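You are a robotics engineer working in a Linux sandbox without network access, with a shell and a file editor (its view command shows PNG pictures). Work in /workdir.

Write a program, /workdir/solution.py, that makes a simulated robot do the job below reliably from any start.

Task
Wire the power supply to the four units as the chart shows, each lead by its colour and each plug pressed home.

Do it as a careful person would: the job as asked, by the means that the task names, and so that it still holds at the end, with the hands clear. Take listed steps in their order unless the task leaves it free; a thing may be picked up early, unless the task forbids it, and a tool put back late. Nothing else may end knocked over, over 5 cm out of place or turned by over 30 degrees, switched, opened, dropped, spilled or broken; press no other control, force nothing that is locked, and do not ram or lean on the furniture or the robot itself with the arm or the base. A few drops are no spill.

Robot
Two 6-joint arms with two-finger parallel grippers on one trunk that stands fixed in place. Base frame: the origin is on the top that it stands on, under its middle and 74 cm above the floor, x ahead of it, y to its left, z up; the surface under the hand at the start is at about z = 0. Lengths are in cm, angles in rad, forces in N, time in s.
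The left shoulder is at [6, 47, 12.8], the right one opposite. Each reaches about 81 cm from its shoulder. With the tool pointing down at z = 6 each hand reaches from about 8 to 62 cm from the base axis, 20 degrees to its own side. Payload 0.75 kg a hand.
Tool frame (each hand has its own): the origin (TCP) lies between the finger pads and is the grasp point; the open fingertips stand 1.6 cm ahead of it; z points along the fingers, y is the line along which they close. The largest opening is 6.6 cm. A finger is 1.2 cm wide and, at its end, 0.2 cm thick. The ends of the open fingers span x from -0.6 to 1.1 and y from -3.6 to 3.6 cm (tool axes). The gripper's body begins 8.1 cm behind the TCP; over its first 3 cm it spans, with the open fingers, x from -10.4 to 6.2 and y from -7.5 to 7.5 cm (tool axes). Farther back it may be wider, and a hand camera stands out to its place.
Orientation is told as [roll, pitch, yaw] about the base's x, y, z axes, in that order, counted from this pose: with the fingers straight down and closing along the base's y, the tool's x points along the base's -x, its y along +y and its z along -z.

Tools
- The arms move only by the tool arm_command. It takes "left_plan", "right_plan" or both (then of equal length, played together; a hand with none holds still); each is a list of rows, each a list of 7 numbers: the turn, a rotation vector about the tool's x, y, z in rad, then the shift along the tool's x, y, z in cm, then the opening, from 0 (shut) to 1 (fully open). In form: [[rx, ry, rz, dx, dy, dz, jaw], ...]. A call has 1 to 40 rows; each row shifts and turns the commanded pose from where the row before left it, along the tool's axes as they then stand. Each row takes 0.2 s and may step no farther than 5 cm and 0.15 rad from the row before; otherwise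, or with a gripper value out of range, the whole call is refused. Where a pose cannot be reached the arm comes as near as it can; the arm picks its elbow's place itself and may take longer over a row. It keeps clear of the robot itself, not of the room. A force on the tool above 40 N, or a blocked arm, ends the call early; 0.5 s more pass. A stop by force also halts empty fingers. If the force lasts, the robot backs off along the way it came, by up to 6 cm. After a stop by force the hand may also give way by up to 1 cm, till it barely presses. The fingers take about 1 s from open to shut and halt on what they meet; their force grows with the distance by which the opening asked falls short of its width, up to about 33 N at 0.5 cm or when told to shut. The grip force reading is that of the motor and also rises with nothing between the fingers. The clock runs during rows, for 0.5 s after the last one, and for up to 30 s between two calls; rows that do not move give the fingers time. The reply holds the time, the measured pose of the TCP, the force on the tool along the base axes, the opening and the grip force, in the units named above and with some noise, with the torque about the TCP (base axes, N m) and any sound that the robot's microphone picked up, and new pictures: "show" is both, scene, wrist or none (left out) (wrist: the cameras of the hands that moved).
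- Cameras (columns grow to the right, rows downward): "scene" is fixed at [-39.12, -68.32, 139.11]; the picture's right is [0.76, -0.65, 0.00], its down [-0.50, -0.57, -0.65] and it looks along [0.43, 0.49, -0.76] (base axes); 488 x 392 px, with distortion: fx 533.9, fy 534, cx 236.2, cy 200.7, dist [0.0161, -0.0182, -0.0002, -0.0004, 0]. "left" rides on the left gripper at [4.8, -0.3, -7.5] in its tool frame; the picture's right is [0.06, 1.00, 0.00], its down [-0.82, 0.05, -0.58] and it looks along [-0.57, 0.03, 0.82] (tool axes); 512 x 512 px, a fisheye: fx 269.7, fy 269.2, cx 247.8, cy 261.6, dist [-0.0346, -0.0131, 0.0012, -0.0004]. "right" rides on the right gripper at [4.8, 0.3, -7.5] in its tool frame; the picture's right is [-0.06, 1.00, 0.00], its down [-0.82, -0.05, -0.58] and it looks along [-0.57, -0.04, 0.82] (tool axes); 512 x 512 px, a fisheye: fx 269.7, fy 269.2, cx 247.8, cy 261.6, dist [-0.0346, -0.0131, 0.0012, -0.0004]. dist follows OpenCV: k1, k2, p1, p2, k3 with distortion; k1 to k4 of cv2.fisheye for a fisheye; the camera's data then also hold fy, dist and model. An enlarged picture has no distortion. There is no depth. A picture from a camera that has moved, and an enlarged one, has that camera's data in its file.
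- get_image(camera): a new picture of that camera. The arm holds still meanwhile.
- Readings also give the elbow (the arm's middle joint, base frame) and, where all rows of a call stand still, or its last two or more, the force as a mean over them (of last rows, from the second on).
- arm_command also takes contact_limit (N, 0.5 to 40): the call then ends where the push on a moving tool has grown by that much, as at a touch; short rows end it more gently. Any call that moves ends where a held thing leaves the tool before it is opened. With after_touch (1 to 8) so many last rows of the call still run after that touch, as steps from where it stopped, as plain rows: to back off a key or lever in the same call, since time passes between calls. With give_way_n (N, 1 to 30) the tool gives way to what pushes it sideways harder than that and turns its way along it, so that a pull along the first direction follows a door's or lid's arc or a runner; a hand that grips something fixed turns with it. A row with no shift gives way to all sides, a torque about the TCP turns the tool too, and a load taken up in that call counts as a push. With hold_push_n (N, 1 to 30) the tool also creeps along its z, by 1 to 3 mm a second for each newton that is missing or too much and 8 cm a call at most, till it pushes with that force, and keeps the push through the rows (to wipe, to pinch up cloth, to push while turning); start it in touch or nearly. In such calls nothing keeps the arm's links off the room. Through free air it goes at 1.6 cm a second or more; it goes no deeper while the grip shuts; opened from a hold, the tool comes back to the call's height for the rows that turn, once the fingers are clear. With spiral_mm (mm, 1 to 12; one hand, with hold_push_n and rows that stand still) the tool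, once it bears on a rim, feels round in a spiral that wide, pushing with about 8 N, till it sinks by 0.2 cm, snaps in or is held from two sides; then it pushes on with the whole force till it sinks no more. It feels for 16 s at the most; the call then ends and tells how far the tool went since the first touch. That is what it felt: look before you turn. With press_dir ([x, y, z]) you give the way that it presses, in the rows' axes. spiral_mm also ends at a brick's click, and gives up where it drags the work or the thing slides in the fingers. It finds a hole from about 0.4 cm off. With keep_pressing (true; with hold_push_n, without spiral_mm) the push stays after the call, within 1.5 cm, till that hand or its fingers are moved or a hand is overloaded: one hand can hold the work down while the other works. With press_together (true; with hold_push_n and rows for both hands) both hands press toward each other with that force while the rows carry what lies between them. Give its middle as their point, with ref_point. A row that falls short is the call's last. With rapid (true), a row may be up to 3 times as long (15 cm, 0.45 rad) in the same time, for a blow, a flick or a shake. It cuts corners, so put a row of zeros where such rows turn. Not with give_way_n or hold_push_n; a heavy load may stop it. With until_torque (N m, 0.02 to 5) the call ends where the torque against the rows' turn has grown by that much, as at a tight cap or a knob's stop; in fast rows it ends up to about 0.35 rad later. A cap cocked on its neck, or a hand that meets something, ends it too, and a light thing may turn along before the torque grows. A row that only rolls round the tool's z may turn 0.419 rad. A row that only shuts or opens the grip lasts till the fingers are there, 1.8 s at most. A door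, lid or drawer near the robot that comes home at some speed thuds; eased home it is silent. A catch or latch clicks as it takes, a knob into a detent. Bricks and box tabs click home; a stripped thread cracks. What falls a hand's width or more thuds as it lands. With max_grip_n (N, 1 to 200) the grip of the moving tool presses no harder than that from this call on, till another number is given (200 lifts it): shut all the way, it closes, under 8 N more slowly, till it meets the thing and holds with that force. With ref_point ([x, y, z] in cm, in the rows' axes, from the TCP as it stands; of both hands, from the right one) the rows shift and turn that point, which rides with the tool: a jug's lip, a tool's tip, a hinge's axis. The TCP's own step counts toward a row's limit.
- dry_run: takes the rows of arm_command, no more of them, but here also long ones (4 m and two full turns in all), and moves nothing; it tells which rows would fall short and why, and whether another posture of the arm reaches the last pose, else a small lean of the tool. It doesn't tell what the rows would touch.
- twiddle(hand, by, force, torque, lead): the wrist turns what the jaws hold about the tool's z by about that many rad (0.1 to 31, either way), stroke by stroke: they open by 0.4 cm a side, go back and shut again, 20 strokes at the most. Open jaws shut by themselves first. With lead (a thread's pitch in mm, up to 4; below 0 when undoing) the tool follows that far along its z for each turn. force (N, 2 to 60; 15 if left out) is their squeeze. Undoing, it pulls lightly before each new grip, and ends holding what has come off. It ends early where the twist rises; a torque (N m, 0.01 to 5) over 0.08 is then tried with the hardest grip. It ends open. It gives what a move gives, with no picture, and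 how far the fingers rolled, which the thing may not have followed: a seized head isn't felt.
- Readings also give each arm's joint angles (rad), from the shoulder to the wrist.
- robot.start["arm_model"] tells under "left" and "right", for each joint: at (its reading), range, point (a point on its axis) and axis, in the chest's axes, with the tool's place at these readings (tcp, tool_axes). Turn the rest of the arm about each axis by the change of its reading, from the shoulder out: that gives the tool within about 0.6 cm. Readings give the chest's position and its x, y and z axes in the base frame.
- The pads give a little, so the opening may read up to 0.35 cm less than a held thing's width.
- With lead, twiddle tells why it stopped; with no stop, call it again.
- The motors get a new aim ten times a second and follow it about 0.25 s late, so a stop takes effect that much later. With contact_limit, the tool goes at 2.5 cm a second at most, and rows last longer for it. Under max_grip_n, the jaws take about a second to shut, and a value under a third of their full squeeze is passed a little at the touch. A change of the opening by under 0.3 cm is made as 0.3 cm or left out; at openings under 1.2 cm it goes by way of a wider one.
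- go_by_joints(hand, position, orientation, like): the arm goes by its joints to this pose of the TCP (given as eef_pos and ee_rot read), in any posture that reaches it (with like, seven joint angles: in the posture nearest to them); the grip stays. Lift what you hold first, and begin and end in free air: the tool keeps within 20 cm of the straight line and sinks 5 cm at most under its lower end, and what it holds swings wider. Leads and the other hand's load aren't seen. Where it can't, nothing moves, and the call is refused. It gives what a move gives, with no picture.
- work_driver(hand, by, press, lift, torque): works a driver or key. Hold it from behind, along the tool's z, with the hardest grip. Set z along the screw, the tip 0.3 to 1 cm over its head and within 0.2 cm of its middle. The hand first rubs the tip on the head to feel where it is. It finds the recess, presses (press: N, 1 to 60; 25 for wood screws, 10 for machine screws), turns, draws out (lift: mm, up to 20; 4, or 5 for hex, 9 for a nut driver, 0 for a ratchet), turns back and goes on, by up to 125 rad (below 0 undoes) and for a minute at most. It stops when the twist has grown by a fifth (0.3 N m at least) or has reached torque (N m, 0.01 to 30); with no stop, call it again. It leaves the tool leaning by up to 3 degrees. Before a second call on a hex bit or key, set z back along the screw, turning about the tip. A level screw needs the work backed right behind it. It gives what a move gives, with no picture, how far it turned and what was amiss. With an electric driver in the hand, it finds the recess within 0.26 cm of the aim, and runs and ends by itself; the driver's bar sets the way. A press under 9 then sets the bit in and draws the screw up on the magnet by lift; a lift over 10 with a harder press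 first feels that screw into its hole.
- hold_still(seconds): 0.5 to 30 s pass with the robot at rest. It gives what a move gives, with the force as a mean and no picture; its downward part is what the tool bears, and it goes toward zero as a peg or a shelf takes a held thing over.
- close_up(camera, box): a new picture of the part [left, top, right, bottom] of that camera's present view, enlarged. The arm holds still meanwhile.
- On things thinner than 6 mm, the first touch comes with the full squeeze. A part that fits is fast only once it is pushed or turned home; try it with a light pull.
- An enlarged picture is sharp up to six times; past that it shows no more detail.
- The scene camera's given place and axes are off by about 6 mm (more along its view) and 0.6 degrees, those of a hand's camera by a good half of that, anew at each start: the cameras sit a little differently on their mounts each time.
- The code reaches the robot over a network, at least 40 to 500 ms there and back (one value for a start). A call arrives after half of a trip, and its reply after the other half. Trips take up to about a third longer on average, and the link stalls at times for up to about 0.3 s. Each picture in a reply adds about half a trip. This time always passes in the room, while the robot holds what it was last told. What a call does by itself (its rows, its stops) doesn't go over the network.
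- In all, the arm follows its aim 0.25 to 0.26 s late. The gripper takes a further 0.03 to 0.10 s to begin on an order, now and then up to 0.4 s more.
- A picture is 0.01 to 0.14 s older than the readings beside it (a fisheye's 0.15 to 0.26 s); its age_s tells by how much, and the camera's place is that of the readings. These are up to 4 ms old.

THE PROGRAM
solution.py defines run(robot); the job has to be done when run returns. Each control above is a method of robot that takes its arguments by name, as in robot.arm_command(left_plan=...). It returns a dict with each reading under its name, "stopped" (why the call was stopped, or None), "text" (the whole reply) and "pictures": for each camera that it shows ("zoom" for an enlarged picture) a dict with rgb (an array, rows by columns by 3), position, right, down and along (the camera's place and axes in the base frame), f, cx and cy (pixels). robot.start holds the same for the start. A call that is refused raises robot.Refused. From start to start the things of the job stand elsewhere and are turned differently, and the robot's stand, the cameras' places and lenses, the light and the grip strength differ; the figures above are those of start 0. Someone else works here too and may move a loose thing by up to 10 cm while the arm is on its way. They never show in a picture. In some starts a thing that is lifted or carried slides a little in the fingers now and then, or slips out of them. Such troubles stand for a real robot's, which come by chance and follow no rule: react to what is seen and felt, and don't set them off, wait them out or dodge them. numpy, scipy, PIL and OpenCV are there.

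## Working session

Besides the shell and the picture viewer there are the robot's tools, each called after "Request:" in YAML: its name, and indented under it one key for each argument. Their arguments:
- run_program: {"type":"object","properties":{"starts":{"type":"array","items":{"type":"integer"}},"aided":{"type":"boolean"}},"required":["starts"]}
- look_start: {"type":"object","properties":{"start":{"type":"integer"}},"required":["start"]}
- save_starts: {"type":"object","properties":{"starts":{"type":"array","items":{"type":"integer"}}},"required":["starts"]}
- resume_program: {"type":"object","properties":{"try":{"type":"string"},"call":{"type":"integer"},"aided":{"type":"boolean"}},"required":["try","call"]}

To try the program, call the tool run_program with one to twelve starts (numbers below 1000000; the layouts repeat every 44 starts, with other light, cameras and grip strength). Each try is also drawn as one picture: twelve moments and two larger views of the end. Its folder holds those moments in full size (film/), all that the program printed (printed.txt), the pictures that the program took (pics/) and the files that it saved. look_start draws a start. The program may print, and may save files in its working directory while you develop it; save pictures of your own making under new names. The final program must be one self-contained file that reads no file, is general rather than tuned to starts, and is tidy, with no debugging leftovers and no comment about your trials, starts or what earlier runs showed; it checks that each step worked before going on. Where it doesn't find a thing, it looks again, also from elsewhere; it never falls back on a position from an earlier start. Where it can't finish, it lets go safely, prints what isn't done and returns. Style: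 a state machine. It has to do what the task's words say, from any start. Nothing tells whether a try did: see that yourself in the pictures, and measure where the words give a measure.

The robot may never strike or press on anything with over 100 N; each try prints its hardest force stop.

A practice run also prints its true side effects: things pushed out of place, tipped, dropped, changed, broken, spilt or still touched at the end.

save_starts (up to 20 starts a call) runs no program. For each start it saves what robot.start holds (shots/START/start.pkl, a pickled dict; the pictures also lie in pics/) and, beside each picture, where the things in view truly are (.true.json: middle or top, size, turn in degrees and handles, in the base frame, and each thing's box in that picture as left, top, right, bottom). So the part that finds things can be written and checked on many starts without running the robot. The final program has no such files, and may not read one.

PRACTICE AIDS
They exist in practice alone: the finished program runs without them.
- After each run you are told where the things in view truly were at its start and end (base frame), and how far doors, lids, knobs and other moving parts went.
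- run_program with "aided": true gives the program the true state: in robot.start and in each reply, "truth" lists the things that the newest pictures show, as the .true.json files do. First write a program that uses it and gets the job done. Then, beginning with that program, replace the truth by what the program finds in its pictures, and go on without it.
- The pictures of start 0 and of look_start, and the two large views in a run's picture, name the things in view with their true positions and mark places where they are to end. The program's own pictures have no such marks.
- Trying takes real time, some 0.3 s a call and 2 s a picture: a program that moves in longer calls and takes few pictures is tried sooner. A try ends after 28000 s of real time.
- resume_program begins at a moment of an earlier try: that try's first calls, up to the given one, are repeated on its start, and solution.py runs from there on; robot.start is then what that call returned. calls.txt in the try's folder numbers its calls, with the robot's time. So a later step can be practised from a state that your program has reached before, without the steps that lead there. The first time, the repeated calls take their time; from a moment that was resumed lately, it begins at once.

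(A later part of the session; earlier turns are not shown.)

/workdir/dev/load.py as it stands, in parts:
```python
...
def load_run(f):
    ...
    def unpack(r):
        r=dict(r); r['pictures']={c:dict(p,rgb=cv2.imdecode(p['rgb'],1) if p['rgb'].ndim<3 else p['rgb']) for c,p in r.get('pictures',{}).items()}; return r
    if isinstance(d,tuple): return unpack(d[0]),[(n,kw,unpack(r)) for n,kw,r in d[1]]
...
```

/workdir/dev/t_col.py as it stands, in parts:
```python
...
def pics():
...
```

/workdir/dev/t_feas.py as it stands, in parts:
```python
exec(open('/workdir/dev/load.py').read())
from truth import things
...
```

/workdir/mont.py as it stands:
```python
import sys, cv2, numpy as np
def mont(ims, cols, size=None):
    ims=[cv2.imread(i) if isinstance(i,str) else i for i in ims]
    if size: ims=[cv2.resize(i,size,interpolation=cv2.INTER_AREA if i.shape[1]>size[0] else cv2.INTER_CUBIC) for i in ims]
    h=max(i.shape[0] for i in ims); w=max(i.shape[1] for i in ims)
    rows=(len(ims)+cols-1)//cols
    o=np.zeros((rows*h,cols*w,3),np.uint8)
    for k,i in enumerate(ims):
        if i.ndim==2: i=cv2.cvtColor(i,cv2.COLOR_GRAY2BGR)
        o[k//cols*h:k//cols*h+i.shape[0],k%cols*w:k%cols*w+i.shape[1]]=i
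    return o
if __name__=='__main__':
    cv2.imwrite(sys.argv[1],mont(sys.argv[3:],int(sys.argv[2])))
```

Request:
run_program:
  starts: [15]
  aided: true

```text
start 15: the program ran to its end; ended at 690 s after 368 calls; force stops 0; side effects: none; picture: runs/016_start15/film.png
truly, at the start (base frame, cm): red lead middle [37.4, -15.4, 0.3]; red plug middle [31.6, -8.4, 0.7], turned 53.0 degrees; red plug middle [29.0, -11.8, 0.7], turned 53.0 degrees; blue lead middle [46.5, 44.8, 0.3]; blue plug middle [37.4, 43.8, 0.7], turned 110.0 degrees; blue plug middle [38.8, 39.9, 0.7], turned 110.0 degrees; yellow lead middle [41.3, 29.2, 0.3]; yellow plug middle [32.9, 32.7, 0.7], turned 81.0 degrees; yellow plug middle [32.2, 28.6, 0.7], turned 81.0 degrees; green lead middle [27.4, -15.7, 0.3]; green plug middle [18.6, -12.8, 0.7], turned 90.0 degrees; green plug middle [18.6, -16.9, 0.7], turned 90.0 degrees; machine base middle [34.9, 10.4, 2.3], turned -95.0 degrees; wiring chart middle [59.6, 0.1, 13.3], turned -95.0 degrees; new temperature probe middle [29.7, -34.8, 2.8], turned -95.0 degrees; probe holder middle [29.7, -34.8, 1.2], turned -95.0 degrees
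truly, at the end (base frame, cm): red lead middle [37.4, -15.4, 0.3]; red plug middle [31.6, -8.4, 0.7], turned 53.0 degrees; red plug middle [29.0, -11.8, 0.7], turned 53.0 degrees; blue lead middle [31.7, 18.6, 6.5]; blue plug middle [28.4, 25.4, 1.8], turned 22.0 degrees; blue plug middle [31.5, 20.5, 6.4], turned 169.0 degrees; yellow lead middle [41.4, 2.6, 4.7]; yellow plug middle [35.6, -4.9, 1.3], turned 15.0 degrees; yellow plug middle [40.7, 8.0, 5.3], turned -61.0 degrees; green lead middle [27.4, -15.7, 0.3]; green plug middle [18.6, -12.8, 0.7], turned 90.0 degrees; green plug middle [18.6, -16.9, 0.7], turned 90.0 degrees; machine base middle [34.9, 10.4, 2.3], turned -95.0 degrees; head cover middle [26.1, -54.8, 6.7], turned -95.0 degrees; new temperature probe middle [29.7, -34.8, 2.8], turned -95.0 degrees; probe holder middle [29.7, -34.8, 1.2], turned -95.0 degrees
RELEASE: the yellow plug is not home in socket HEATER
RELEASE: the yellow plug is not home in socket C
INSERT: the yellow plug does not go into socket C
MAKE_PLAN: the yellow plug is out of the hands' reach
MAKE_PLAN: the yellow plug is out of the hands' reach
RELEASE: the blue plug is not home in socket PUMP
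RELEASE: the blue plug is not home in socket PUMP
```

```bash
cd /workdir && cut -c1-230 runs/016_start15/say.txt | head -110
```

```text
[0] == find_base None t=0 wall=0
[0] == calibrate None t=0 wall=2
[3] look right marks 20 tool [30.75 -3.24 13.44] resid [0.01 0.   0.01]
[5] look right marks 26 tool [25.87  2.78 14.94] resid [-0.03  0.05  0.02]
[7] look right marks 25 tool [33.96 -2.44 15.23] resid [ 0.02  0.   -0.  ]
[9] look right marks 19 tool [28.63  3.54 16.38] resid [-0.04  0.01  0.02]
[12] look left marks 18 tool [29.65 16.77 16.65] resid [-0.03  0.    0.14]
[14] look left marks 27 tool [39.74 18.29 14.75] resid [-0.01  0.02 -0.01]
[16] look left marks 19 tool [32.9  12.06 16.9 ] resid [-0.06 -0.04 -0.  ]
[16] cal [ 0.74  0.86 -0.94 -1.33 -0.97 -0.32] [-0.5   0.07  1.19] [ 1.36  0.45 -0.53 -4.45 -0.5   4.7 ] [-0.19  0.19  0.23] [35.11 10.34 -1.66] [np.float64(0.11), np.float64(0.12)]
[16] == read_chart None t=49 wall=78
[18] look left marks 12 tool [36.26  8.41 27.52] resid [ 0.  0. -0.]
[20] look left marks 9 tool [40.98  6.77 25.35] resid [0.04 0.   0.01]
[20] chart [59.65 -0.05  0.  ] {'red': [0, 6], 'blue': [1, 4], 'yellow': [2, 7], 'green': [3, 5]}
[20] == survey None t=58 wall=91
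[23] look right marks 23 tool [ 25.6  -25.98  20.34] resid [ 0.09 -0.05  0.04]
[25] look right marks 13 tool [ 22.8  -11.24  23.57] resid [-0.03  0.    0.01]
[25]   note red ['[ 29.4  -11.95   0.64] ax[-0.8   0.6  -0.02] s0.98', '[31.95 -8.61  0.61] ax[-0.79  0.61 -0.02] s0.98'] 2 TRUE [31.6, -8.4, 0.7] y53 t90 [29.0, -11.8, 0.7] y53 t90
[25]   note green ['[ 18.95 -17.05   0.62] ax[-1.    0.01  0.  ] s0.98', '[ 18.95 -12.85   0.65] ax[-1.    0.    0.01] s0.97'] 2 TRUE [18.6, -12.8, 0.7] y90 t90 [18.6, -16.9, 0.7] y90 t90
[28] look left marks 6 tool [24.9  39.9  24.29] resid [-0.02  0.13 -0.02]
[30] look left marks 24 tool [29.57 25.07 21.52] resid [-0.  0. -0.]
[30]   note red ['[31.44 -7.11  1.67] ax[ 0.03 -0.72 -0.69] s0.87', '[ 29.4  -11.95   0.64] ax[-0.8   0.6  -0.02] s0.98'] 1 TRUE [31.6, -8.4, 0.7] y53 t90 [29.0, -11.8, 0.7] y53 t90
[30]   note blue ['[39.52 39.7   0.68] ax[-0.94 -0.33  0.07] s0.90', '[38.14 43.64  0.67] ax[-0.93 -0.34  0.12] s0.89'] 2 TRUE [37.4, 43.8, 0.7] y110 t90 [38.8, 39.9, 0.7] y110 t90
[30]   note yellow ['[33.46 32.52  0.7 ] ax[-0.99  0.15  0.01] s0.96', '[32.83 28.39  0.71] ax[-0.99  0.16  0.02] s0.95'] 2 TRUE [32.9, 32.7, 0.7] y81 t90 [32.2, 28.6, 0.7] y81 t90
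[30]   note green ['[ 18.95 -17.05   0.62] ax[-1.    0.01  0.  ] s0.98', '[ 18.95 -12.85   0.65] ax[-1.    0.    0.01] s0.97'] 0 TRUE [18.6, -12.8, 0.7] y90 t90 [18.6, -16.9, 0.7] y90 t90
[30] == choose_lead None t=84 wall=128
[30] == find_plugs yellow t=84 wall=128
[32] look left marks 18 tool [33.55 22.25 13.75] resid [-0.  0. -0.]
[34] look left marks 28 tool [33.56 32.92 14.87] resid [ 0.02  0.07 -0.01]
[34]   note red ['[31.44 -7.11  1.67] ax[ 0.03 -0.72 -0.69] s0.87', '[ 29.4  -11.95   0.64] ax[-0.8   0.6  -0.02] s0.98'] 0 TRUE [31.6, -8.4, 0.7] y53 t90 [29.0, -11.8, 0.7] y53 t90
[34]   note blue ['[39.55 39.72  0.53] ax[-0.94 -0.34  0.05] s0.97', '[38.13 43.68  0.51] ax[-0.93 -0.36  0.05] s0.95'] 2 TRUE [37.4, 43.8, 0.7] y110 t90 [38.8, 39.9, 0.7] y110 t90
[34]   note yellow ['[32.79 28.4   0.52] ax[-0.99  0.16  0.  ] s0.97', '[33.49 32.54  0.5 ] ax[-0.99  0.15  0.01] s0.96'] 2 TRUE [32.9, 32.7, 0.7] y81 t90 [32.2, 28.6, 0.7] y81 t90
[34]   note green ['[ 18.95 -17.05   0.62] ax[-1.    0.01  0.  ] s0.98', '[ 18.95 -12.85   0.65] ax[-1.    0.    0.01] s0.97'] 0 TRUE [18.6, -12.8, 0.7] y90 t90 [18.6, -16.9, 0.7] y90 t90
[34] == make_plan yellow t=92 wall=141
[34] plan left 52 cost 4.5 [33.49 32.54  0.5 ] HEATER
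[34] == pick yellow t=92 wall=142
[36]   loose [33.56 32.65  0.68] ax[-0.98  0.16  0.11] s0.97 inhand [0.15 0.23 8.18] F 0.1 TRUE [32.9, 32.7, 0.7] y81 t90 [32.2, 28.6, 0.7] y81 t90
[38]   loose [33.58 32.59  0.77] ax[-0.99  0.16  0.04] s0.97 inhand [ 0.29 -0.26  4.44] F 3.6 TRUE [32.9, 32.7, 0.7] y81 t90 [32.2, 28.6, 0.7] y81 t90
[43]   loose [33.53 32.61  0.63] ax[-0.99  0.16  0.05] s0.97 inhand [0.13 0.07 1.36] F -4.4 TRUE [32.9, 32.7, 0.7] y81 t90 [32.2, 28.6, 0.7] y81 t90
[44]     grip 0.0 1.14 [34.47 32.39  1.59]
[45]   picked 1.14 [0.13 0.07 1.36] ax[ 0.79 -0.    0.61] s0.97
[45] == carry yellow t=110 wall=171
[48]   landing [array([15.42, -3.19,  0.  ])]
[48] == insert yellow t=121 wall=207
[49] look left marks 4 tool [30.7   1.83 14.83] resid [ 0.01 -0.06  0.06]
[51] look left marks 6 tool [30.61  1.75 10.5 ] resid [-0.04  0.01  0.08]
[52]   held [0.13 0.02 1.31] ax[ 0.8 -0.   0.6] s0.93 change 0.08 world [30.28  0.85  9.6 ] ax[-0.    0.01 -1.  ] s0.93 TRUE [29.8, 0.8, 9.5] y-19 t2 [19.6, -9.6, 1.1] y117 t69
[53]     nudge [ 0.01  0.03 -1.12] tip [-0.11  0.03  1.42] F [ 1.4 -0.8  3.7] 1.14
[54]     nudge [ 0.09 -0.02 -0.62] tip [-0.09 -0.01  0.64] F [-1.2  1.2  2.7] 1.14
[55]     nudge [ 0.06  0.   -0.26] tip [0.09 0.03 0.46] F [ 1.4 -0.6  3.5] 1.14
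[56]     nudge [-0.07 -0.02 -0.19] tip [0.14 0.01 0.31] F [ 1.6 -0.9  4.2] 1.14
[57]     nudge [-0.11 -0.01 -0.08] tip [0.14 0.06 0.15] F [ 2.6 -1.2  3.6] 1.14
[58]     nudge [-0.1  -0.05  0.  ] tip [0.11 0.05 0.09] F [ 2.8 -0.8  2.7] 1.14
[59]     nudge [-0.07 -0.03 -0.4 ] tip [ 0.02 -0.   -0.11] F [-1.1  3.9  4.9] 1.14
[60]     nudge [-0.01  0.   -0.4 ] tip [-0.01 -0.05 -0.24] F [0.6 3.  9.1] 1.14
[61]     nudge [ 0.01  0.03 -0.4 ] tip [-0.06 -0.2  -0.34] F [-0.7  3.3 11.3] 1.14
[62]     nudge [ 0.03  0.12 -0.4 ] tip [-0.07 -0.25 -0.37] F [-2.1  4.8 13.2] 1.17
[63]     nudge [ 0.04  0.15 -0.4 ] tip [-0.11 -0.3  -0.35] F [ 0.9  1.4 15.7] 1.17
[64]     nudge [ 0.07  0.18 -0.4 ] tip [-0.12 -0.34 -0.36] F [ 0.1  2.4 18.2] 1.17
[64]   pressed 0.36
[64] == release yellow t=138 wall=258
[65]     relax [] [30.52  1.56  7.5 ] [ 1.  -0.3  2.3]
[66]     grip 2.6 2.55 [30.58  1.65  7.38]
[68] look left marks 8 tool [31.78  4.43 10.85] resid [-0.03 -0.02 -0.01]
[69]   inspect HEATER [30.38  0.89  6.75] ax[-0.01 -0.03 -1.  ] s0.97 depth 0.15 TRUE [29.8, 0.6, 6.6] y-12 t8 [19.8, -9.6, 0.7] y97 t90
[69] == choose_lead yellow t=143 wall=268
[69] == find_plugs yellow t=143 wall=268
[71] look left marks 0 tool [21.79  0.27 12.58] resid [-0.  0. -0.]
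[73] look left marks 7 tool [15.84  4.04 12.02] resid [-0.07 -0.02  0.1 ]
[73]   note red ['[ 29.29 -11.53   1.25] ax[-0.78  0.62  0.07] s0.95'] 1 TRUE [31.6, -8.4, 0.7] y53 t90 [29.0, -11.8, 0.7] y53 t90
[73]   note blue ['[39.55 39.72  0.53] ax[-0.94 -0.34  0.05] s0.97', '[38.13 43.68  0.51] ax[-0.93 -0.36  0.05] s0.95'] 0 TRUE [37.4, 43.8, 0.7] y110 t90 [38.8, 39.9, 0.7] y110 t90
[73]   note yellow ['[30.11  0.56  6.61] ax[ 0.16  0.08 -0.98] s0.96', '[20.11 -9.79  0.66] ax[-0.99 -0.06  0.1 ] s0.94'] 2 TRUE [29.7, 0.6, 6.6] y-12 t10 [19.8, -9.6, 0.7] y97 t90
[73]   note green ['[ 18.94 -13.43   0.34] ax[-0.91 -0.35 -0.23] s0.90', '[ 18.97 -17.8    0.32] ax[-0.79 -0.54 -0.29] s0.81'] 2 TRUE [18.6, -12.8, 0.7] y90 t90 [18.6, -16.9, 0.7] y90 t90
[75] look left marks 11 tool [25.18  2.99 16.1 ] resid [ 0. -0. -0.]
[77] look left marks 17 tool [19.06 -0.58 16.  ] resid [-0.08 -0.05  0.01]
[77]   note red ['[ 29.41 -11.91   0.76] ax[-0.79  0.61  0.07] s0.93', '[31.89 -8.46  0.5 ] ax[-0.71  0.54  0.45] s0.71'] 2 TRUE [31.6, -8.4, 0.7] y53 t90 [29.0, -11.8, 0.7] y53 t90
[77]   note blue ['[39.55 39.72  0.53] ax[-0.94 -0.34  0.05] s0.97', '[38.13 43.68  0.51] ax[-0.93 -0.36  0.05] s0.95'] 0 TRUE [37.4, 43.8, 0.7] y110 t90 [38.8, 39.9, 0.7] y110 t90
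[77]   note yellow ['[20.17 -9.42  1.03] ax[-0.99 -0.11  0.03] s0.98', '[30.18  0.48  6.68] ax[ 0.08  0.15 -0.99] s0.95'] 2 TRUE [29.7, 0.6, 6.6] y-12 t10 [19.8, -9.6, 0.7] y97 t90
[77]   note green ['[ 18.94 -12.62   0.93] ax[-0.98 -0.15 -0.16] s0.93', '[ 18.97 -16.76   0.95] ax[-1.    0.    0.01] s0.89'] 2 TRUE [18.6, -12.8, 0.7] y90 t90 [18.6, -16.9, 0.7] y90 t90
[77] == make_plan yellow t=160 wall=295
[77] plan left 52 cost 4.4 [30.18  0.48  6.68] HEATER
[77] == pick yellow t=160 wall=296
[79]   loose [30.27  0.7   6.72] ax[ 0.1   0.19 -0.98] s0.89 inhand [-0.02  0.06  7.98] F -1.0 TRUE [29.7, 0.6, 6.6] y-12 t10 [19.8, -9.6, 0.7] y97 t90
[81]   loose [30.23  0.7   6.75] ax[ 0.11  0.18 -0.98] s0.89 inhand [ 0.09 -0.06  4.36] F 3.2 TRUE [29.7, 0.6, 6.6] y-12 t10 [19.8, -9.6, 0.7] y97 t90
[86]   loose [30.16  0.53  6.63] ax[ 0.07  0.12 -0.99] s0.96 inhand [-0.28  0.17  1.22] F 1.5 TRUE [29.7, 0.6, 6.6] y-12 t10 [19.8, -9.6, 0.7] y97 t90
[89]   loose [30.12  0.52  6.6 ] ax[ 0.11  0.19 -0.97] s0.94 inhand [0.49 0.   1.17] F 4.7 TRUE [29.7, 0.6, 6.6] y-12 t10 [19.8, -9.6, 0.7] y97 t90
[90]     grip 0.0 1.14 [30.32  0.89  7.78]
[91]   picked 1.14 [0.49 0.   1.17] ax[ 0.83 -0.01  0.56] s0.94
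[91] == carry yellow t=182 wall=331
[94]   landing [array([15.41, -3.18,  0.  ])]
[94] == insert yellow t=190 wall=353
[95] look left marks 4 tool [30.6   1.58 14.85] resid [-0.01 -0.   -0.01]
[97] look left marks 0 tool [30.72  1.3  10.74] resid [0. 0. 0.]
[98]   held [0.5  0.03 1.13] ax[0.83 0.01 0.56] s0.96 change 0.07 world [30.41  0.71  9.7 ] ax[ 0.02 -0.02 -1.  ] s0.96 TRUE [30.0, 0.7, 9.7] y-13 t3 [19.1, -4.3, 1.0] y95 t72
[99]     nudge [-0.03  0.09 -1.28] tip [-0.02 -0.08  1.57] F [ 0.5 -1.1  3. ] 1.14
[100]     nudge [ 0.01  0.06 -0.73] tip [0.07 0.02 0.87] F [ 1.4 -0.5  3.3] 1.14
[101]     nudge [-0.06 -0.01 -0.43] tip [ 0.08 -0.02  0.47] F [ 0.7 -1.1  4.5] 1.14
[102]     nudge [-0.06  0.01 -0.2 ] tip [ 0.08 -0.02  0.22] F [ 2.1 -0.3  3.9] 1.14
[103]     nudge [-0.06  0.01 -0.01] tip [ 0.08 -0.02  0.22] F [ 0.5 -1.2  3.6] 1.14
[104]     nudge [-0.06  0.01 -0.05] tip [0.05 0.03 0.11] F [1.6 0.  4. ] 1.14
[105]     nudge [-0.03 -0.02 -0.4 ] tip [ 0.03  0.08 -0.08] F [ 1.2 -0.3  6.2] 1.14
[106]     nudge [-0.02 -0.05 -0.4 ] tip [ 0.03  0.07 -0.23] F [-1.1  2.9  8.6] 1.14
[107]     nudge [-0.02 -0.04 -0.4 ] tip [ 0.04  0.11 -0.38] F [-3.1  7.5 13.8] 1.14
[108]     nudge [-0.03 -0.06 -0.4 ] tip [ 0.    0.08 -0.45] F [-2.3  9.8 16. ] 1.14
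[109]     nudge [-0.   -0.05 -0.4 ] tip [-0.01  0.02 -0.47] F [-4.3 11.1 19.2] 1.17
[109]   pressed 0.47
[109] == release yellow t=207 wall=402
[110]     relax [] [30.76  1.49  7.45] [0.2 1.5 2.8]
[111]     grip 2.6 2.55 [30.79  1.6   7.26]
[113] look left marks 9 tool [32.38  4.37 10.26] resid [-0. -0. -0.]
```

```bash
cd /workdir && cut -c1-200 runs/016_start15/say.txt | tail -n +111 | grep -vE "note (red|green)|look (left|right)|loose " | sed -n 1,175p | cut -c1-170
```

```text
[114]   inspect HEATER [30.59  1.12  6.48] ax[-0.09 -0.11 -0.99] s0.97 depth 0.39 TRUE [30.0, 0.9, 6.4] y-11 t2 [19.3, -4.4, 0.7] y70 t90
[114] == choose_lead yellow t=212 wall=415
[114] == find_plugs yellow t=212 wall=415
[118]   note blue ['[39.55 39.72  0.53] ax[-0.94 -0.34  0.05] s0.97', '[38.13 43.68  0.51] ax[-0.93 -0.36  0.05] s0.95'] 0 TRUE [37.4, 43.8, 0.7] y110 t90 [38.8, 39.9, 0.
[118]   note yellow ['[15.93 -2.12  0.76] ax[-0.93  0.36  0.03] s0.97'] 1 TRUE [29.8, 0.8, 6.4] y-12 t5 [15.6, -2.1, 0.7] y70 t90
[118] == make_plan yellow t=220 wall=433
[118] plan right 58 cost 3.9 [15.93 -2.12  0.76] C
[118] == pick yellow t=220 wall=433
[129]     grip 0.0 1.14 [16.59 -2.8   1.9 ]
[130]   picked 1.14 [0.17 0.08 1.72] ax[0.86 0.   0.51] s0.96
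[130] == carry yellow t=242 wall=461
[131]   landing [array([15.93, -2.12,  0.76])]
[131] == insert yellow t=247 wall=481
[135]   held [0.18 0.02 1.66] ax[0.86 0.01 0.51] s0.86 change 0.06 world [40.22  6.64 10.16] ax[-0.    0.02 -1.  ] s0.86 TRUE [30.1, 0.9, 6.5] y-10 t4 [39.8, 6.7, 10.2] y
[136]     nudge [-0.01 -0.01 -1.62] tip [ 0.31 -0.06  1.56] F [1.7 1.3 4.9] 1.14
[137]     nudge [-0.23  0.05 -0.72] tip [ 0.05 -0.07  0.83] F [3.  1.4 4.7] 1.14
[138]     nudge [-0.03  0.05 -0.4 ] tip [-0.07  0.03  0.52] F [3.3 1.3 4. ] 1.14
[139]     nudge [ 0.05 -0.02 -0.24] tip [-0.08  0.04  0.2 ] F [-1.9 -1.4  3.8] 1.14
[140]     nudge [ 0.06 -0.03  0.  ] tip [-0.12 -0.    0.06] F [-6.3 -5.2  3.3] 1.14
[141]     nudge [0.09 0.   0.07] tip [-0.12 -0.01 -0.07] F [-12.8 -10.6   2.2] 1.14
[142]     nudge [ 0.07  0.   -0.4 ] tip [-0.09  0.01 -0.15] F [-12.   -9.2   4.9] 1.14
[143]     nudge [ 0.05 -0.01 -0.4 ] tip [-0.05  0.03 -0.29] F [-10.4 -10.1   6. ] 1.14
[144]     nudge [ 0.03 -0.02 -0.4 ] tip [-0.09  0.11 -0.38] F [-11.9 -11.6   8.8] 1.14
[145]     nudge [ 0.06 -0.07 -0.4 ] tip [-0.17  0.2  -0.48] F [-16.7 -15.4   9.5] 1.12
[146]     nudge [ 0.1  -0.12 -0.4 ] tip [-0.19  0.25 -0.48] F [-12.7 -12.   12.9] 1.12
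[147]     nudge [ 0.11 -0.15 -0.4 ] tip [-0.23  0.35 -0.51] F [-16.2 -16.9  14.2] 1.12
[148]     nudge [ 0.14 -0.21 -0.4 ] tip [-0.23  0.38 -0.51] F [-5.6 -6.4 15.9] 1.14
[149]     nudge [ 0.14 -0.23 -0.4 ] tip [-0.23  0.4  -0.52] F [-3.4 -5.2 17.6] 1.14
[149]   pressed 0.52
[149] == release yellow t=268 wall=559
[150]     relax [] [40.56  5.65  7.36] [-11.6 -11.6   1.7]
[151]     grip 2.6 2.62 [40.62  5.78  7.57]
[154]   inspect C [40.51  6.35  6.62] ax[-0.13  0.1  -0.99] s0.77 depth 0.25 TRUE [30.1, 0.9, 6.5] y-10 t5 [40.0, 6.8, 6.6] y-119 t5
[154] == choose_lead yellow t=273 wall=588
[154] == find_plugs yellow t=273 wall=588
[158]   note blue ['[39.55 39.72  0.53] ax[-0.94 -0.34  0.05] s0.97', '[38.13 43.68  0.51] ax[-0.93 -0.36  0.05] s0.95'] 0 TRUE [37.4, 43.8, 0.7] y110 t90 [38.8, 39.9, 0.
[158]   note yellow ['[31.85 -3.98  2.01] ax[ 0.04 -0.72 -0.69] s0.93'] 1 TRUE [31.8, -3.9, 1.7] y10 t45 [39.8, 6.5, 6.6] y-121 t4
[162]   note blue ['[60.4  24.97  0.88] ax[-0.59 -0.8   0.03] s0.88', '[39.55 39.72  0.53] ax[-0.94 -0.34  0.05] s0.97'] 1 TRUE [37.4, 43.8, 0.7] y110 t90 [38.8, 39.9, 0.
[162]   note yellow ['[40.5   6.74  5.94] ax[ 0.06  0.11 -0.99] s0.97'] 1 TRUE [31.8, -3.9, 1.7] y10 t45 [39.8, 6.5, 6.6] y-121 t4
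[167]   note blue ['[39.55 39.72  0.53] ax[-0.94 -0.34  0.05] s0.97'] 0 TRUE [37.4, 43.8, 0.7] y110 t90 [38.8, 39.9, 0.7] y110 t90
[167]   note yellow ['[40.21  6.41  6.5 ] ax[ 0.01  0.06 -1.  ] s0.97'] 1 TRUE [31.8, -3.9, 1.7] y10 t45 [39.8, 6.5, 6.6] y-121 t4
[167] == make_plan yellow t=309 wall=669
[167] plan left 52 cost 2.2 [40.21  6.41  6.5 ] C
[167] == pick yellow t=309 wall=669
[177]     grip 0.0 1.14 [40.28  6.63  7.42]
[178]   picked 1.14 [ 0.17 -0.    1.07] ax[0.78 0.   0.62] s0.91
[178] == carry yellow t=328 wall=708
[179]   landing [array([40.21,  6.41,  6.5 ])]
[179] == insert yellow t=331 wall=718
[183]   held [ 0.15 -0.    0.99] ax[0.79 0.01 0.61] s0.89 change 0.11 world [40.35  6.5  10.02] ax[ 0.02  0.01 -1.  ] s0.89 TRUE [35.9, -4.7, 1.3] y9 t61 [40.0, 6.8, 10.1
[184]     nudge [-0.11  0.07 -1.61] tip [ 0.15 -0.14  1.62] F [ 1.2 -0.1  4. ] 1.17
[185]     nudge [-0.12  0.1  -0.76] tip [-0.09  0.    0.82] F [ 0.7 -0.9  3.7] 1.17
[186]     nudge [ 0.07 -0.   -0.39] tip [-0.01  0.06  0.47] F [ 2.2 -0.6  3.9] 1.17
[187]     nudge [ 0.01 -0.05 -0.2 ] tip [0.02 0.09 0.19] F [ 2.1 -0.4  4.2] 1.17
[188]     nudge [-0.01 -0.07  0.01] tip [0.05 0.08 0.1 ] F [ 1.4 -1.   3.2] 1.17
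[189]     nudge [-0.04 -0.06  0.04] tip [0.05 0.08 0.06] F [-1.2  1.   3.2] 1.17
[190]     nudge [-0.03 -0.05 -0.4 ] tip [ 0.08  0.02 -0.01] F [-4.1  3.3  5.6] 1.17
[191]     nudge [-0.05 -0.01 -0.4 ] tip [ 0.09  0.01 -0.01] F [-4.4  6.5 10.6] 1.17
[192]     nudge [-0.06 -0.   -0.4 ] tip [ 0.1   0.01 -0.02] F [-2.8  7.5 14.8] 1.17
[193]     nudge [-0.06 -0.01 -0.4 ] tip [ 0.07  0.04 -0.01] F [-0.9  8.3 19.3] 1.17
[193]   pressed 0.01
[194]     relax [] [40.68  7.25  7.51] [-4.6  2.4  2.9]
[195]     feel ['the left tool went since the first touch: [0.12, 0.22, -0.27]'] [40.39  6.85  4.22]
[196]     relax ["stopped in row 2 (left hand): the force on the tool changed by as much as was asked; the commanded pose now lies on the row's line, as far along as the 
[200]   held [0.18 0.   0.92] ax[ 0.79 -0.01  0.61] s0.89 change 0.07 world [40.26  6.75  9.55] ax[-0.03  0.01 -1.  ] s0.89 TRUE [35.8, -4.8, 1.2] y14 t62 [39.9, 6.9, 9.6
[201]     nudge [-0.04 -0.14 -1.19] tip [ 0.38 -0.19  2.52] F [ 8.2 -3.8  1. ] 1.17
[202]     nudge [-0.28  0.14 -1.44] tip [0.07 0.07 1.43] F [ 3.7 -1.5  2.1] 1.17
[203]     nudge [-0.05 -0.05 -0.85] tip [0.14 0.03 0.75] F [1.7 0.3 3.3] 1.17
[204]     nudge [-0.11 -0.02 -0.41] tip [ 0.01 -0.03  0.34] F [ 1.5 -0.6  3.3] 1.17
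[205]     nudge [-0.    0.02 -0.4 ] tip [-0.01 -0.06  0.1 ] F [ 2.6 -0.2  3.7] 1.17
[206]     nudge [ 0.01  0.04 -0.4 ] tip [ 0.03 -0.14 -0.04] F [-1.1  1.9  6.1] 1.14
[207]     nudge [-0.02  0.08 -0.4 ] tip [ 0.06 -0.16 -0.04] F [ 4.9 -1.5  9.1] 1.14
[208]     nudge [-0.03  0.09 -0.4 ] tip [ 0.05 -0.16 -0.05] F [ 2.2  0.9 13.8] 1.14
[209]     nudge [-0.03  0.1  -0.4 ] tip [ 0.04 -0.16 -0.05] F [ 4.5  1.3 16. ] 1.14
[210]     nudge [-0.03  0.1  -0.4 ] tip [ 0.04 -0.16 -0.05] F [-1.7  4.3 19.3] 1.14
[210]   pressed 0.05
[211]     relax ["stopped in row 2 (left hand): the force on the tool changed by as much as was asked; the commanded pose now lies on the row's line, as far along as the 
[212]     feel ['the left tool went since the first touch: [0.01, 0.08, -0.02]'] [40.48  6.28  4.52]
[213]     relax ["stopped in row 2 (left hand): the force on the tool changed by as much as was asked; the commanded pose now lies on the row's line, as far along as the 
[217]   held [0.19 0.01 0.88] ax[ 0.79 -0.01  0.62] s0.94 change 0.03 world [40.52  6.58 10.96] ax[ 0.02 -0.03 -1.  ] s0.94 TRUE [35.9, -4.8, 1.2] y9 t62 [40.1, 6.8, 11.0
[218]     nudge [-0.23 -0.06 -2.32] tip [0.33 0.05 2.01] F [-4.6  2.4  2.4] 1.14
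[219]     nudge [-0.25 -0.04 -1.05] tip [0.05 0.01 1.04] F [ 2.5 -0.9  3.5] 1.14
[220]     nudge [-0.04 -0.   -0.55] tip [ 0.06 -0.05  0.59] F [ 2.4 -0.6  4.1] 1.14
[221]     nudge [-0.05  0.04 -0.29] tip [-0.01 -0.02  0.37] F [1.5 0.3 4.9] 1.14
[222]     nudge [ 0.01  0.01 -0.4 ] tip [-0.07 -0.01  0.03] F [-1.9  1.7  5.4] 1.14
[223]     nudge [ 0.04  0.01 -0.4 ] tip [ 0.05 -0.13  0.01] F [-4.5  5.5  9.1] 1.14
[224]     nudge [-0.03  0.08 -0.4 ] tip [ 0.07 -0.25 -0.  ] F [ 0.4  3.4 12.1] 1.14
[225]     nudge [-0.04  0.15 -0.4 ] tip [ 0.08 -0.27 -0.  ] F [ 1.9  2.4 14.7] 1.14
[226]     nudge [-0.05  0.16 -0.4 ] tip [ 0.08 -0.27 -0.01] F [ 3.7  1.2 20.1] 1.14
[226]   pressed 0.01
[227]     relax ["stopped in row 2 (left hand): the force on the tool changed by as much as was asked; the commanded pose now lies on the row's line, as far along as the 
[228]     feel ['the left tool went since the first touch: [0.02, 0.08, -0.02]'] [40.49  6.08  4.53]
[229]     relax ["stopped in row 2 (left hand): the force on the tool changed by as much as was asked; the commanded pose now lies on the row's line, as far along as the 
[230] !! SETBACK insert the yellow plug does not go into socket C []
[230] == recover yellow t=443 wall=1099
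[231]     relax ["stopped in row 2 (left hand): the force on the tool changed by as much as was asked; the commanded pose now lies on the row's line, as far along as the 
[232]     grip 2.6 2.55 [40.72  6.82 10.43]
[233] == choose_lead yellow t=448 wall=1115
[233] == find_plugs yellow t=448 wall=1115
[238]   note blue ['[39.55 39.95  0.57] ax[-0.73 -0.61  0.29] s0.94'] 1 TRUE [37.4, 43.8, 0.7] y110 t90 [38.8, 39.9, 0.7] y110 t90
[238]   note yellow ['[41.13  7.84  5.22] ax[-0.88 -0.47  0.02] s0.96'] 1 TRUE [35.6, -4.9, 1.3] y15 t62 [40.7, 8.0, 5.3] y-61 t90
[238] == make_plan yellow t=456 wall=1137
[238] !! SETBACK make_plan the yellow plug is out of the hands' reach []
[238] == recover yellow t=456 wall=1138
[238] == choose_lead yellow t=456 wall=1138
[238] == find_plugs yellow t=456 wall=1138
[242]   note blue ['[39.59 39.92  0.54] ax[-0.73 -0.62  0.27] s0.94'] 1 TRUE [37.4, 43.8, 0.7] y110 t90 [38.8, 39.9, 0.7] y110 t90
[242]   note yellow ['[41.13  7.83  5.21] ax[-0.88 -0.47  0.03] s0.96'] 1 TRUE [35.6, -4.9, 1.3] y15 t62 [40.7, 8.0, 5.3] y-61 t90
[242] == make_plan yellow t=470 wall=1161
[242] !! SETBACK make_plan the yellow plug is out of the hands' reach []
[242] == recover yellow t=470 wall=1162
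[242] == choose_lead yellow t=470 wall=1162
[242] == find_plugs blue t=470 wall=1162
[246]   note blue ['[38.09 43.59  0.46] ax[-0.94 -0.34  0.02] s0.98', '[39.51 39.64  0.53] ax[-0.94 -0.33  0.03] s0.98'] 2 TRUE [37.4, 43.8, 0.7] y110 t90 [38.8, 39.9, 0.
[246]   note yellow ['[41.22  7.81  5.19] ax[-0.78 -0.63 -0.06] s0.89'] 1 TRUE [35.6, -4.9, 1.3] y15 t62 [40.7, 8.0, 5.3] y-61 t90
[246] == make_plan blue t=484 wall=1186
[246] plan left 52 cost 4.4 [38.09 43.59  0.46] PUMP
[246] == pick blue t=484 wall=1187
[256]     grip 0.0 1.14 [39.11 43.9   1.7 ]
[257]   picked 1.14 [0.08 0.15 1.61] ax[ 0.82 -0.    0.57] s0.97
[257] == carry blue t=502 wall=1221
[260]   landing [array([18.63, 28.33,  0.  ])]
[260] == insert blue t=514 wall=1264
[264]   held [ 0.07 -0.02  1.57] ax[ 0.83 -0.02  0.56] s0.91 change 0.20 world [32.06 20.72  9.84] ax[ 0.01  0.01 -1.  ] s0.91 TRUE [31.5, 20.7, 9.8] y-26 t3 [21.6, 19.6,
[265]     nudge [ 0.03 -0.07 -1.36] tip [-0.03 -0.05  1.46] F [ 2.  -0.4  3.1] 1.14
[266]     nudge [ 0.02  0.04 -0.64] tip [-0.06 -0.08  0.82] F [1.2 0.4 4. ] 1.14
[267]     nudge [ 0.05  0.06 -0.39] tip [-0.11 -0.06  0.41] F [1.4 0.6 4. ] 1.14
[268]     nudge [ 0.08  0.05 -0.16] tip [-0.14 -0.07  0.31] F [ 1.1 -0.2  3.6] 1.14
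[269]     nudge [ 0.1   0.05 -0.08] tip [-0.05  0.07  0.13] F [-1.2  0.6  2.3] 1.14
[270]     nudge [ 0.04 -0.05  0.02] tip [-0.06  0.1   0.03] F [-2.7  0.8  3.1] 1.14
[271]     nudge [ 0.04 -0.06 -0.4 ] tip [-0.05  0.07 -0.19] F [-4.8  2.4  5.3] 1.12
[272]     nudge [ 0.03 -0.04 -0.4 ] tip [-0.08 -0.03 -0.37] F [-6.1  5.2  9.5] 1.14
[273]     nudge [ 0.05  0.02 -0.4 ] tip [-0.05 -0.09 -0.48] F [-4.7  4.7 12.3] 1.17
[274]     nudge [ 0.03  0.05 -0.4 ] tip [-0.04 -0.21 -0.6 ] F [-11.1   6.8  19.4] 1.17
[274]   pressed 0.60
[274] == release blue t=528 wall=1319
[275]     relax [] [32.78 21.55  7.26] [-3.4  1.5  7.7]
[276]     grip 2.6 2.55 [32.78 21.55  7.26]
[279]   inspect PUMP [32.28 20.79  6.55] ax[-0.1  -0.08 -0.99] s0.92 depth 0.33 TRUE [31.5, 20.5, 6.5] y-23 t4 [21.2, 19.8, 1.1] y49 t65
[279] == choose_lead blue t=534 wall=1332
[279] == find_plugs blue t=534 wall=1332
[283]   note blue ['[21.7  19.75  1.11] ax[-0.45  0.83 -0.33] s0.96', '[31.94 19.77  5.57] ax[ 0.1   0.99 -0.04] s0.96'] 2 TRUE [31.5, 20.5, 6.5] y-23 t4 [21.2, 19.8, 1.1
[283]   note yellow ['[41.22  7.81  5.19] ax[-0.78 -0.63 -0.06] s0.89'] 0 TRUE [35.6, -4.9, 1.3] y15 t62 [40.7, 8.0, 5.3] y-61 t90
[287]   note blue ['[21.74 19.83  1.15] ax[-0.5   0.75 -0.43] s0.97', '[32.06 20.44  6.46] ax[-0.04  0.1  -0.99] s0.90'] 2 TRUE [31.5, 20.5, 6.5] y-23 t4 [21.2, 19.8, 1.1
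[287]   note yellow ['[40.98  8.02  5.41] ax[-0.91 -0.39  0.1 ] s0.95'] 1 TRUE [35.6, -4.9, 1.3] y15 t62 [40.7, 8.0, 5.3] y-61 t90
[287] == make_plan blue t=551 wall=1361
[287] plan left 44 cost 4.5 [32.06 20.44  6.46] PUMP
[287] == pick blue t=551 wall=1362
[300]     grip 0.0 1.17 [32.01 20.67  7.72]
[301]   picked 1.17 [ 0.16 -0.    1.3 ] ax[ 0.7  -0.01  0.72] s0.97
[301] == carry blue t=576 wall=1396
[304]   landing [array([18.66, 28.35,  0.  ])]
[304] == insert blue t=586 wall=1429
[308]   held [0.17 0.02 1.34] ax[ 0.67 -0.02  0.74] s0.90 change 0.11 world [32.14 20.29  9.65] ax[ 0.04 -0.02 -1.  ] s0.90 TRUE [31.5, 20.4, 9.5] y52 t14 [23.6, 26.1, 1.
[309]     nudge [-0.05  0.17 -1.17] tip [ 0.03 -0.22  1.54] F [-1.2 -0.5  3.9] 1.17
[310]     nudge [-0.02  0.17 -0.7 ] tip [0.02 0.02 0.72] F [-0.3 -2.1  5.4] 1.17
[311]     nudge [-0.02 -0.01 -0.31] tip [0.03 0.07 0.49] F [-0.5 -0.8  4.9] 1.17
[312]     nudge [-0.02 -0.05 -0.22] tip [0.03 0.11 0.24] F [-1.  -0.4  4.5] 1.17
[313]     nudge [-0.02 -0.08 -0.03] tip [0.02 0.07 0.06] F [-1.8  1.3  4.1] 1.17
[314]     nudge [-0.02 -0.05  0.07] tip [0.01 0.07 0.05] F [-2.1  2.8  0.6] 1.17
[315]     nudge [-0.01 -0.04 -0.4 ] tip [ 0.02  0.01 -0.03] F [-4.5  4.4  8. ] 1.17
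[316]     nudge [-0.01 -0.01 -0.4 ] tip [ 0.14 -0.14 -0.05] F [-4.6  2.9 12.1] 1.17
[317]     nudge [-0.09  0.08 -0.4 ] tip [ 0.23 -0.21 -0.03] F [-8.1  3.3 21.3] 1.17
[317]   pressed 0.03
[318]     relax [] [31.4  20.33  8.01] [-0.6  0.1  7. ]
[319]     feel ['the left tool went since the first touch: [-0.86, 0.13, -0.53]'] [31.53 20.47  4.14]
[319] == release blue t=618 wall=1540
[320]     relax ["stopped in row 2 (left hand): the force on the tool changed by as much as was asked; the commanded pose now lies on the row's line, as far along as the 
[321]     grip 2.6 2.55 [30.53 20.48  7.49]
[324]   inspect PUMP [31.64 20.58  6.63] ax[ 0.18  0.01 -0.98] s0.92 depth 0.23 TRUE [31.0, 20.6, 6.7] y55 t12 [25.5, 26.0, 1.5] y144 t55
[324] == choose_lead blue t=622 wall=1548
[324] == find_plugs blue t=622 wall=1548
[329]   note blue ['[30.47 21.33  7.87] ax[ 0.27 -0.05 -0.96] s0.97', '[26.06 25.94  1.44] ax[-0.7   0.36 -0.62] s0.96'] 2 TRUE [31.0, 20.6, 6.7] y55 t12 [25.5, 26.0, 1.5
[329]   note yellow ['[40.98  8.02  5.41] ax[-0.91 -0.39  0.1 ] s0.95'] 0 TRUE [35.6, -4.9, 1.3] y15 t62 [40.7, 8.0, 5.3] y-61 t90
[333]   note blue ['[26.01 25.99  1.5 ] ax[-0.7   0.37 -0.61] s0.98'] 1 TRUE [31.0, 20.6, 6.7] y55 t12 [25.5, 26.0, 1.5] y144 t55
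```

```bash
cd /workdir && ls runs/016_start15/pics | grep zoom.png | tr '\n' ' '; cat > dev/pics.py <<'E'
# python dev/pics.py run cols size idx...   -> tmp/m.png of the pictures of these calls (1-based)
exec(open('/workdir/dev/load.py').read())
d=pickle.load(open(f'/workdir/runs/{sys.argv[1]}/log.pkl','rb'))[1]; ims=[]
for i in map(int,sys.argv[4:]):
    for c,p in d[i-1][2]['pictures'].items():
        im=cv2.imdecode(p['rgb'],1)[...,::-1].copy(); im=cv2.resize(im,(int(sys.argv[3]),)*2,interpolation=cv2.INTER_AREA)
        cv2.putText(im,f'{i} {c}',(4,16),0,.55,(255,255,255),2); ims.append(im)
cols=int(sys.argv[2])
while len(ims)%cols: ims.append(0*ims[0])
cv2.imwrite('/workdir/tmp/m.png',np.vstack([np.hstack(ims[i:i+cols]) for i in range(0,len(ims),cols)]))
E
python dev/pics.py 016_start15 3 480 52 69 114 154 183 279
```

```text
057_zoom.png 068_zoom.png 087_zoom.png 108_zoom.png 112_zoom.png 122_zoom.png 140_zoom.png 155_zoom.png 163_zoom.png 184_zoom.png 209_zoom.png 216_zoom.png 235_zoom.png 253_zoom.png 294_zoom.png 303_zoom.png 319_zoom.png 337_zoom.png 340_zoom.png 350_zoom.png 367_zoom.png 386_zoom.png 389_zoom.png 398_zoom.png 413_zoom.png 
```

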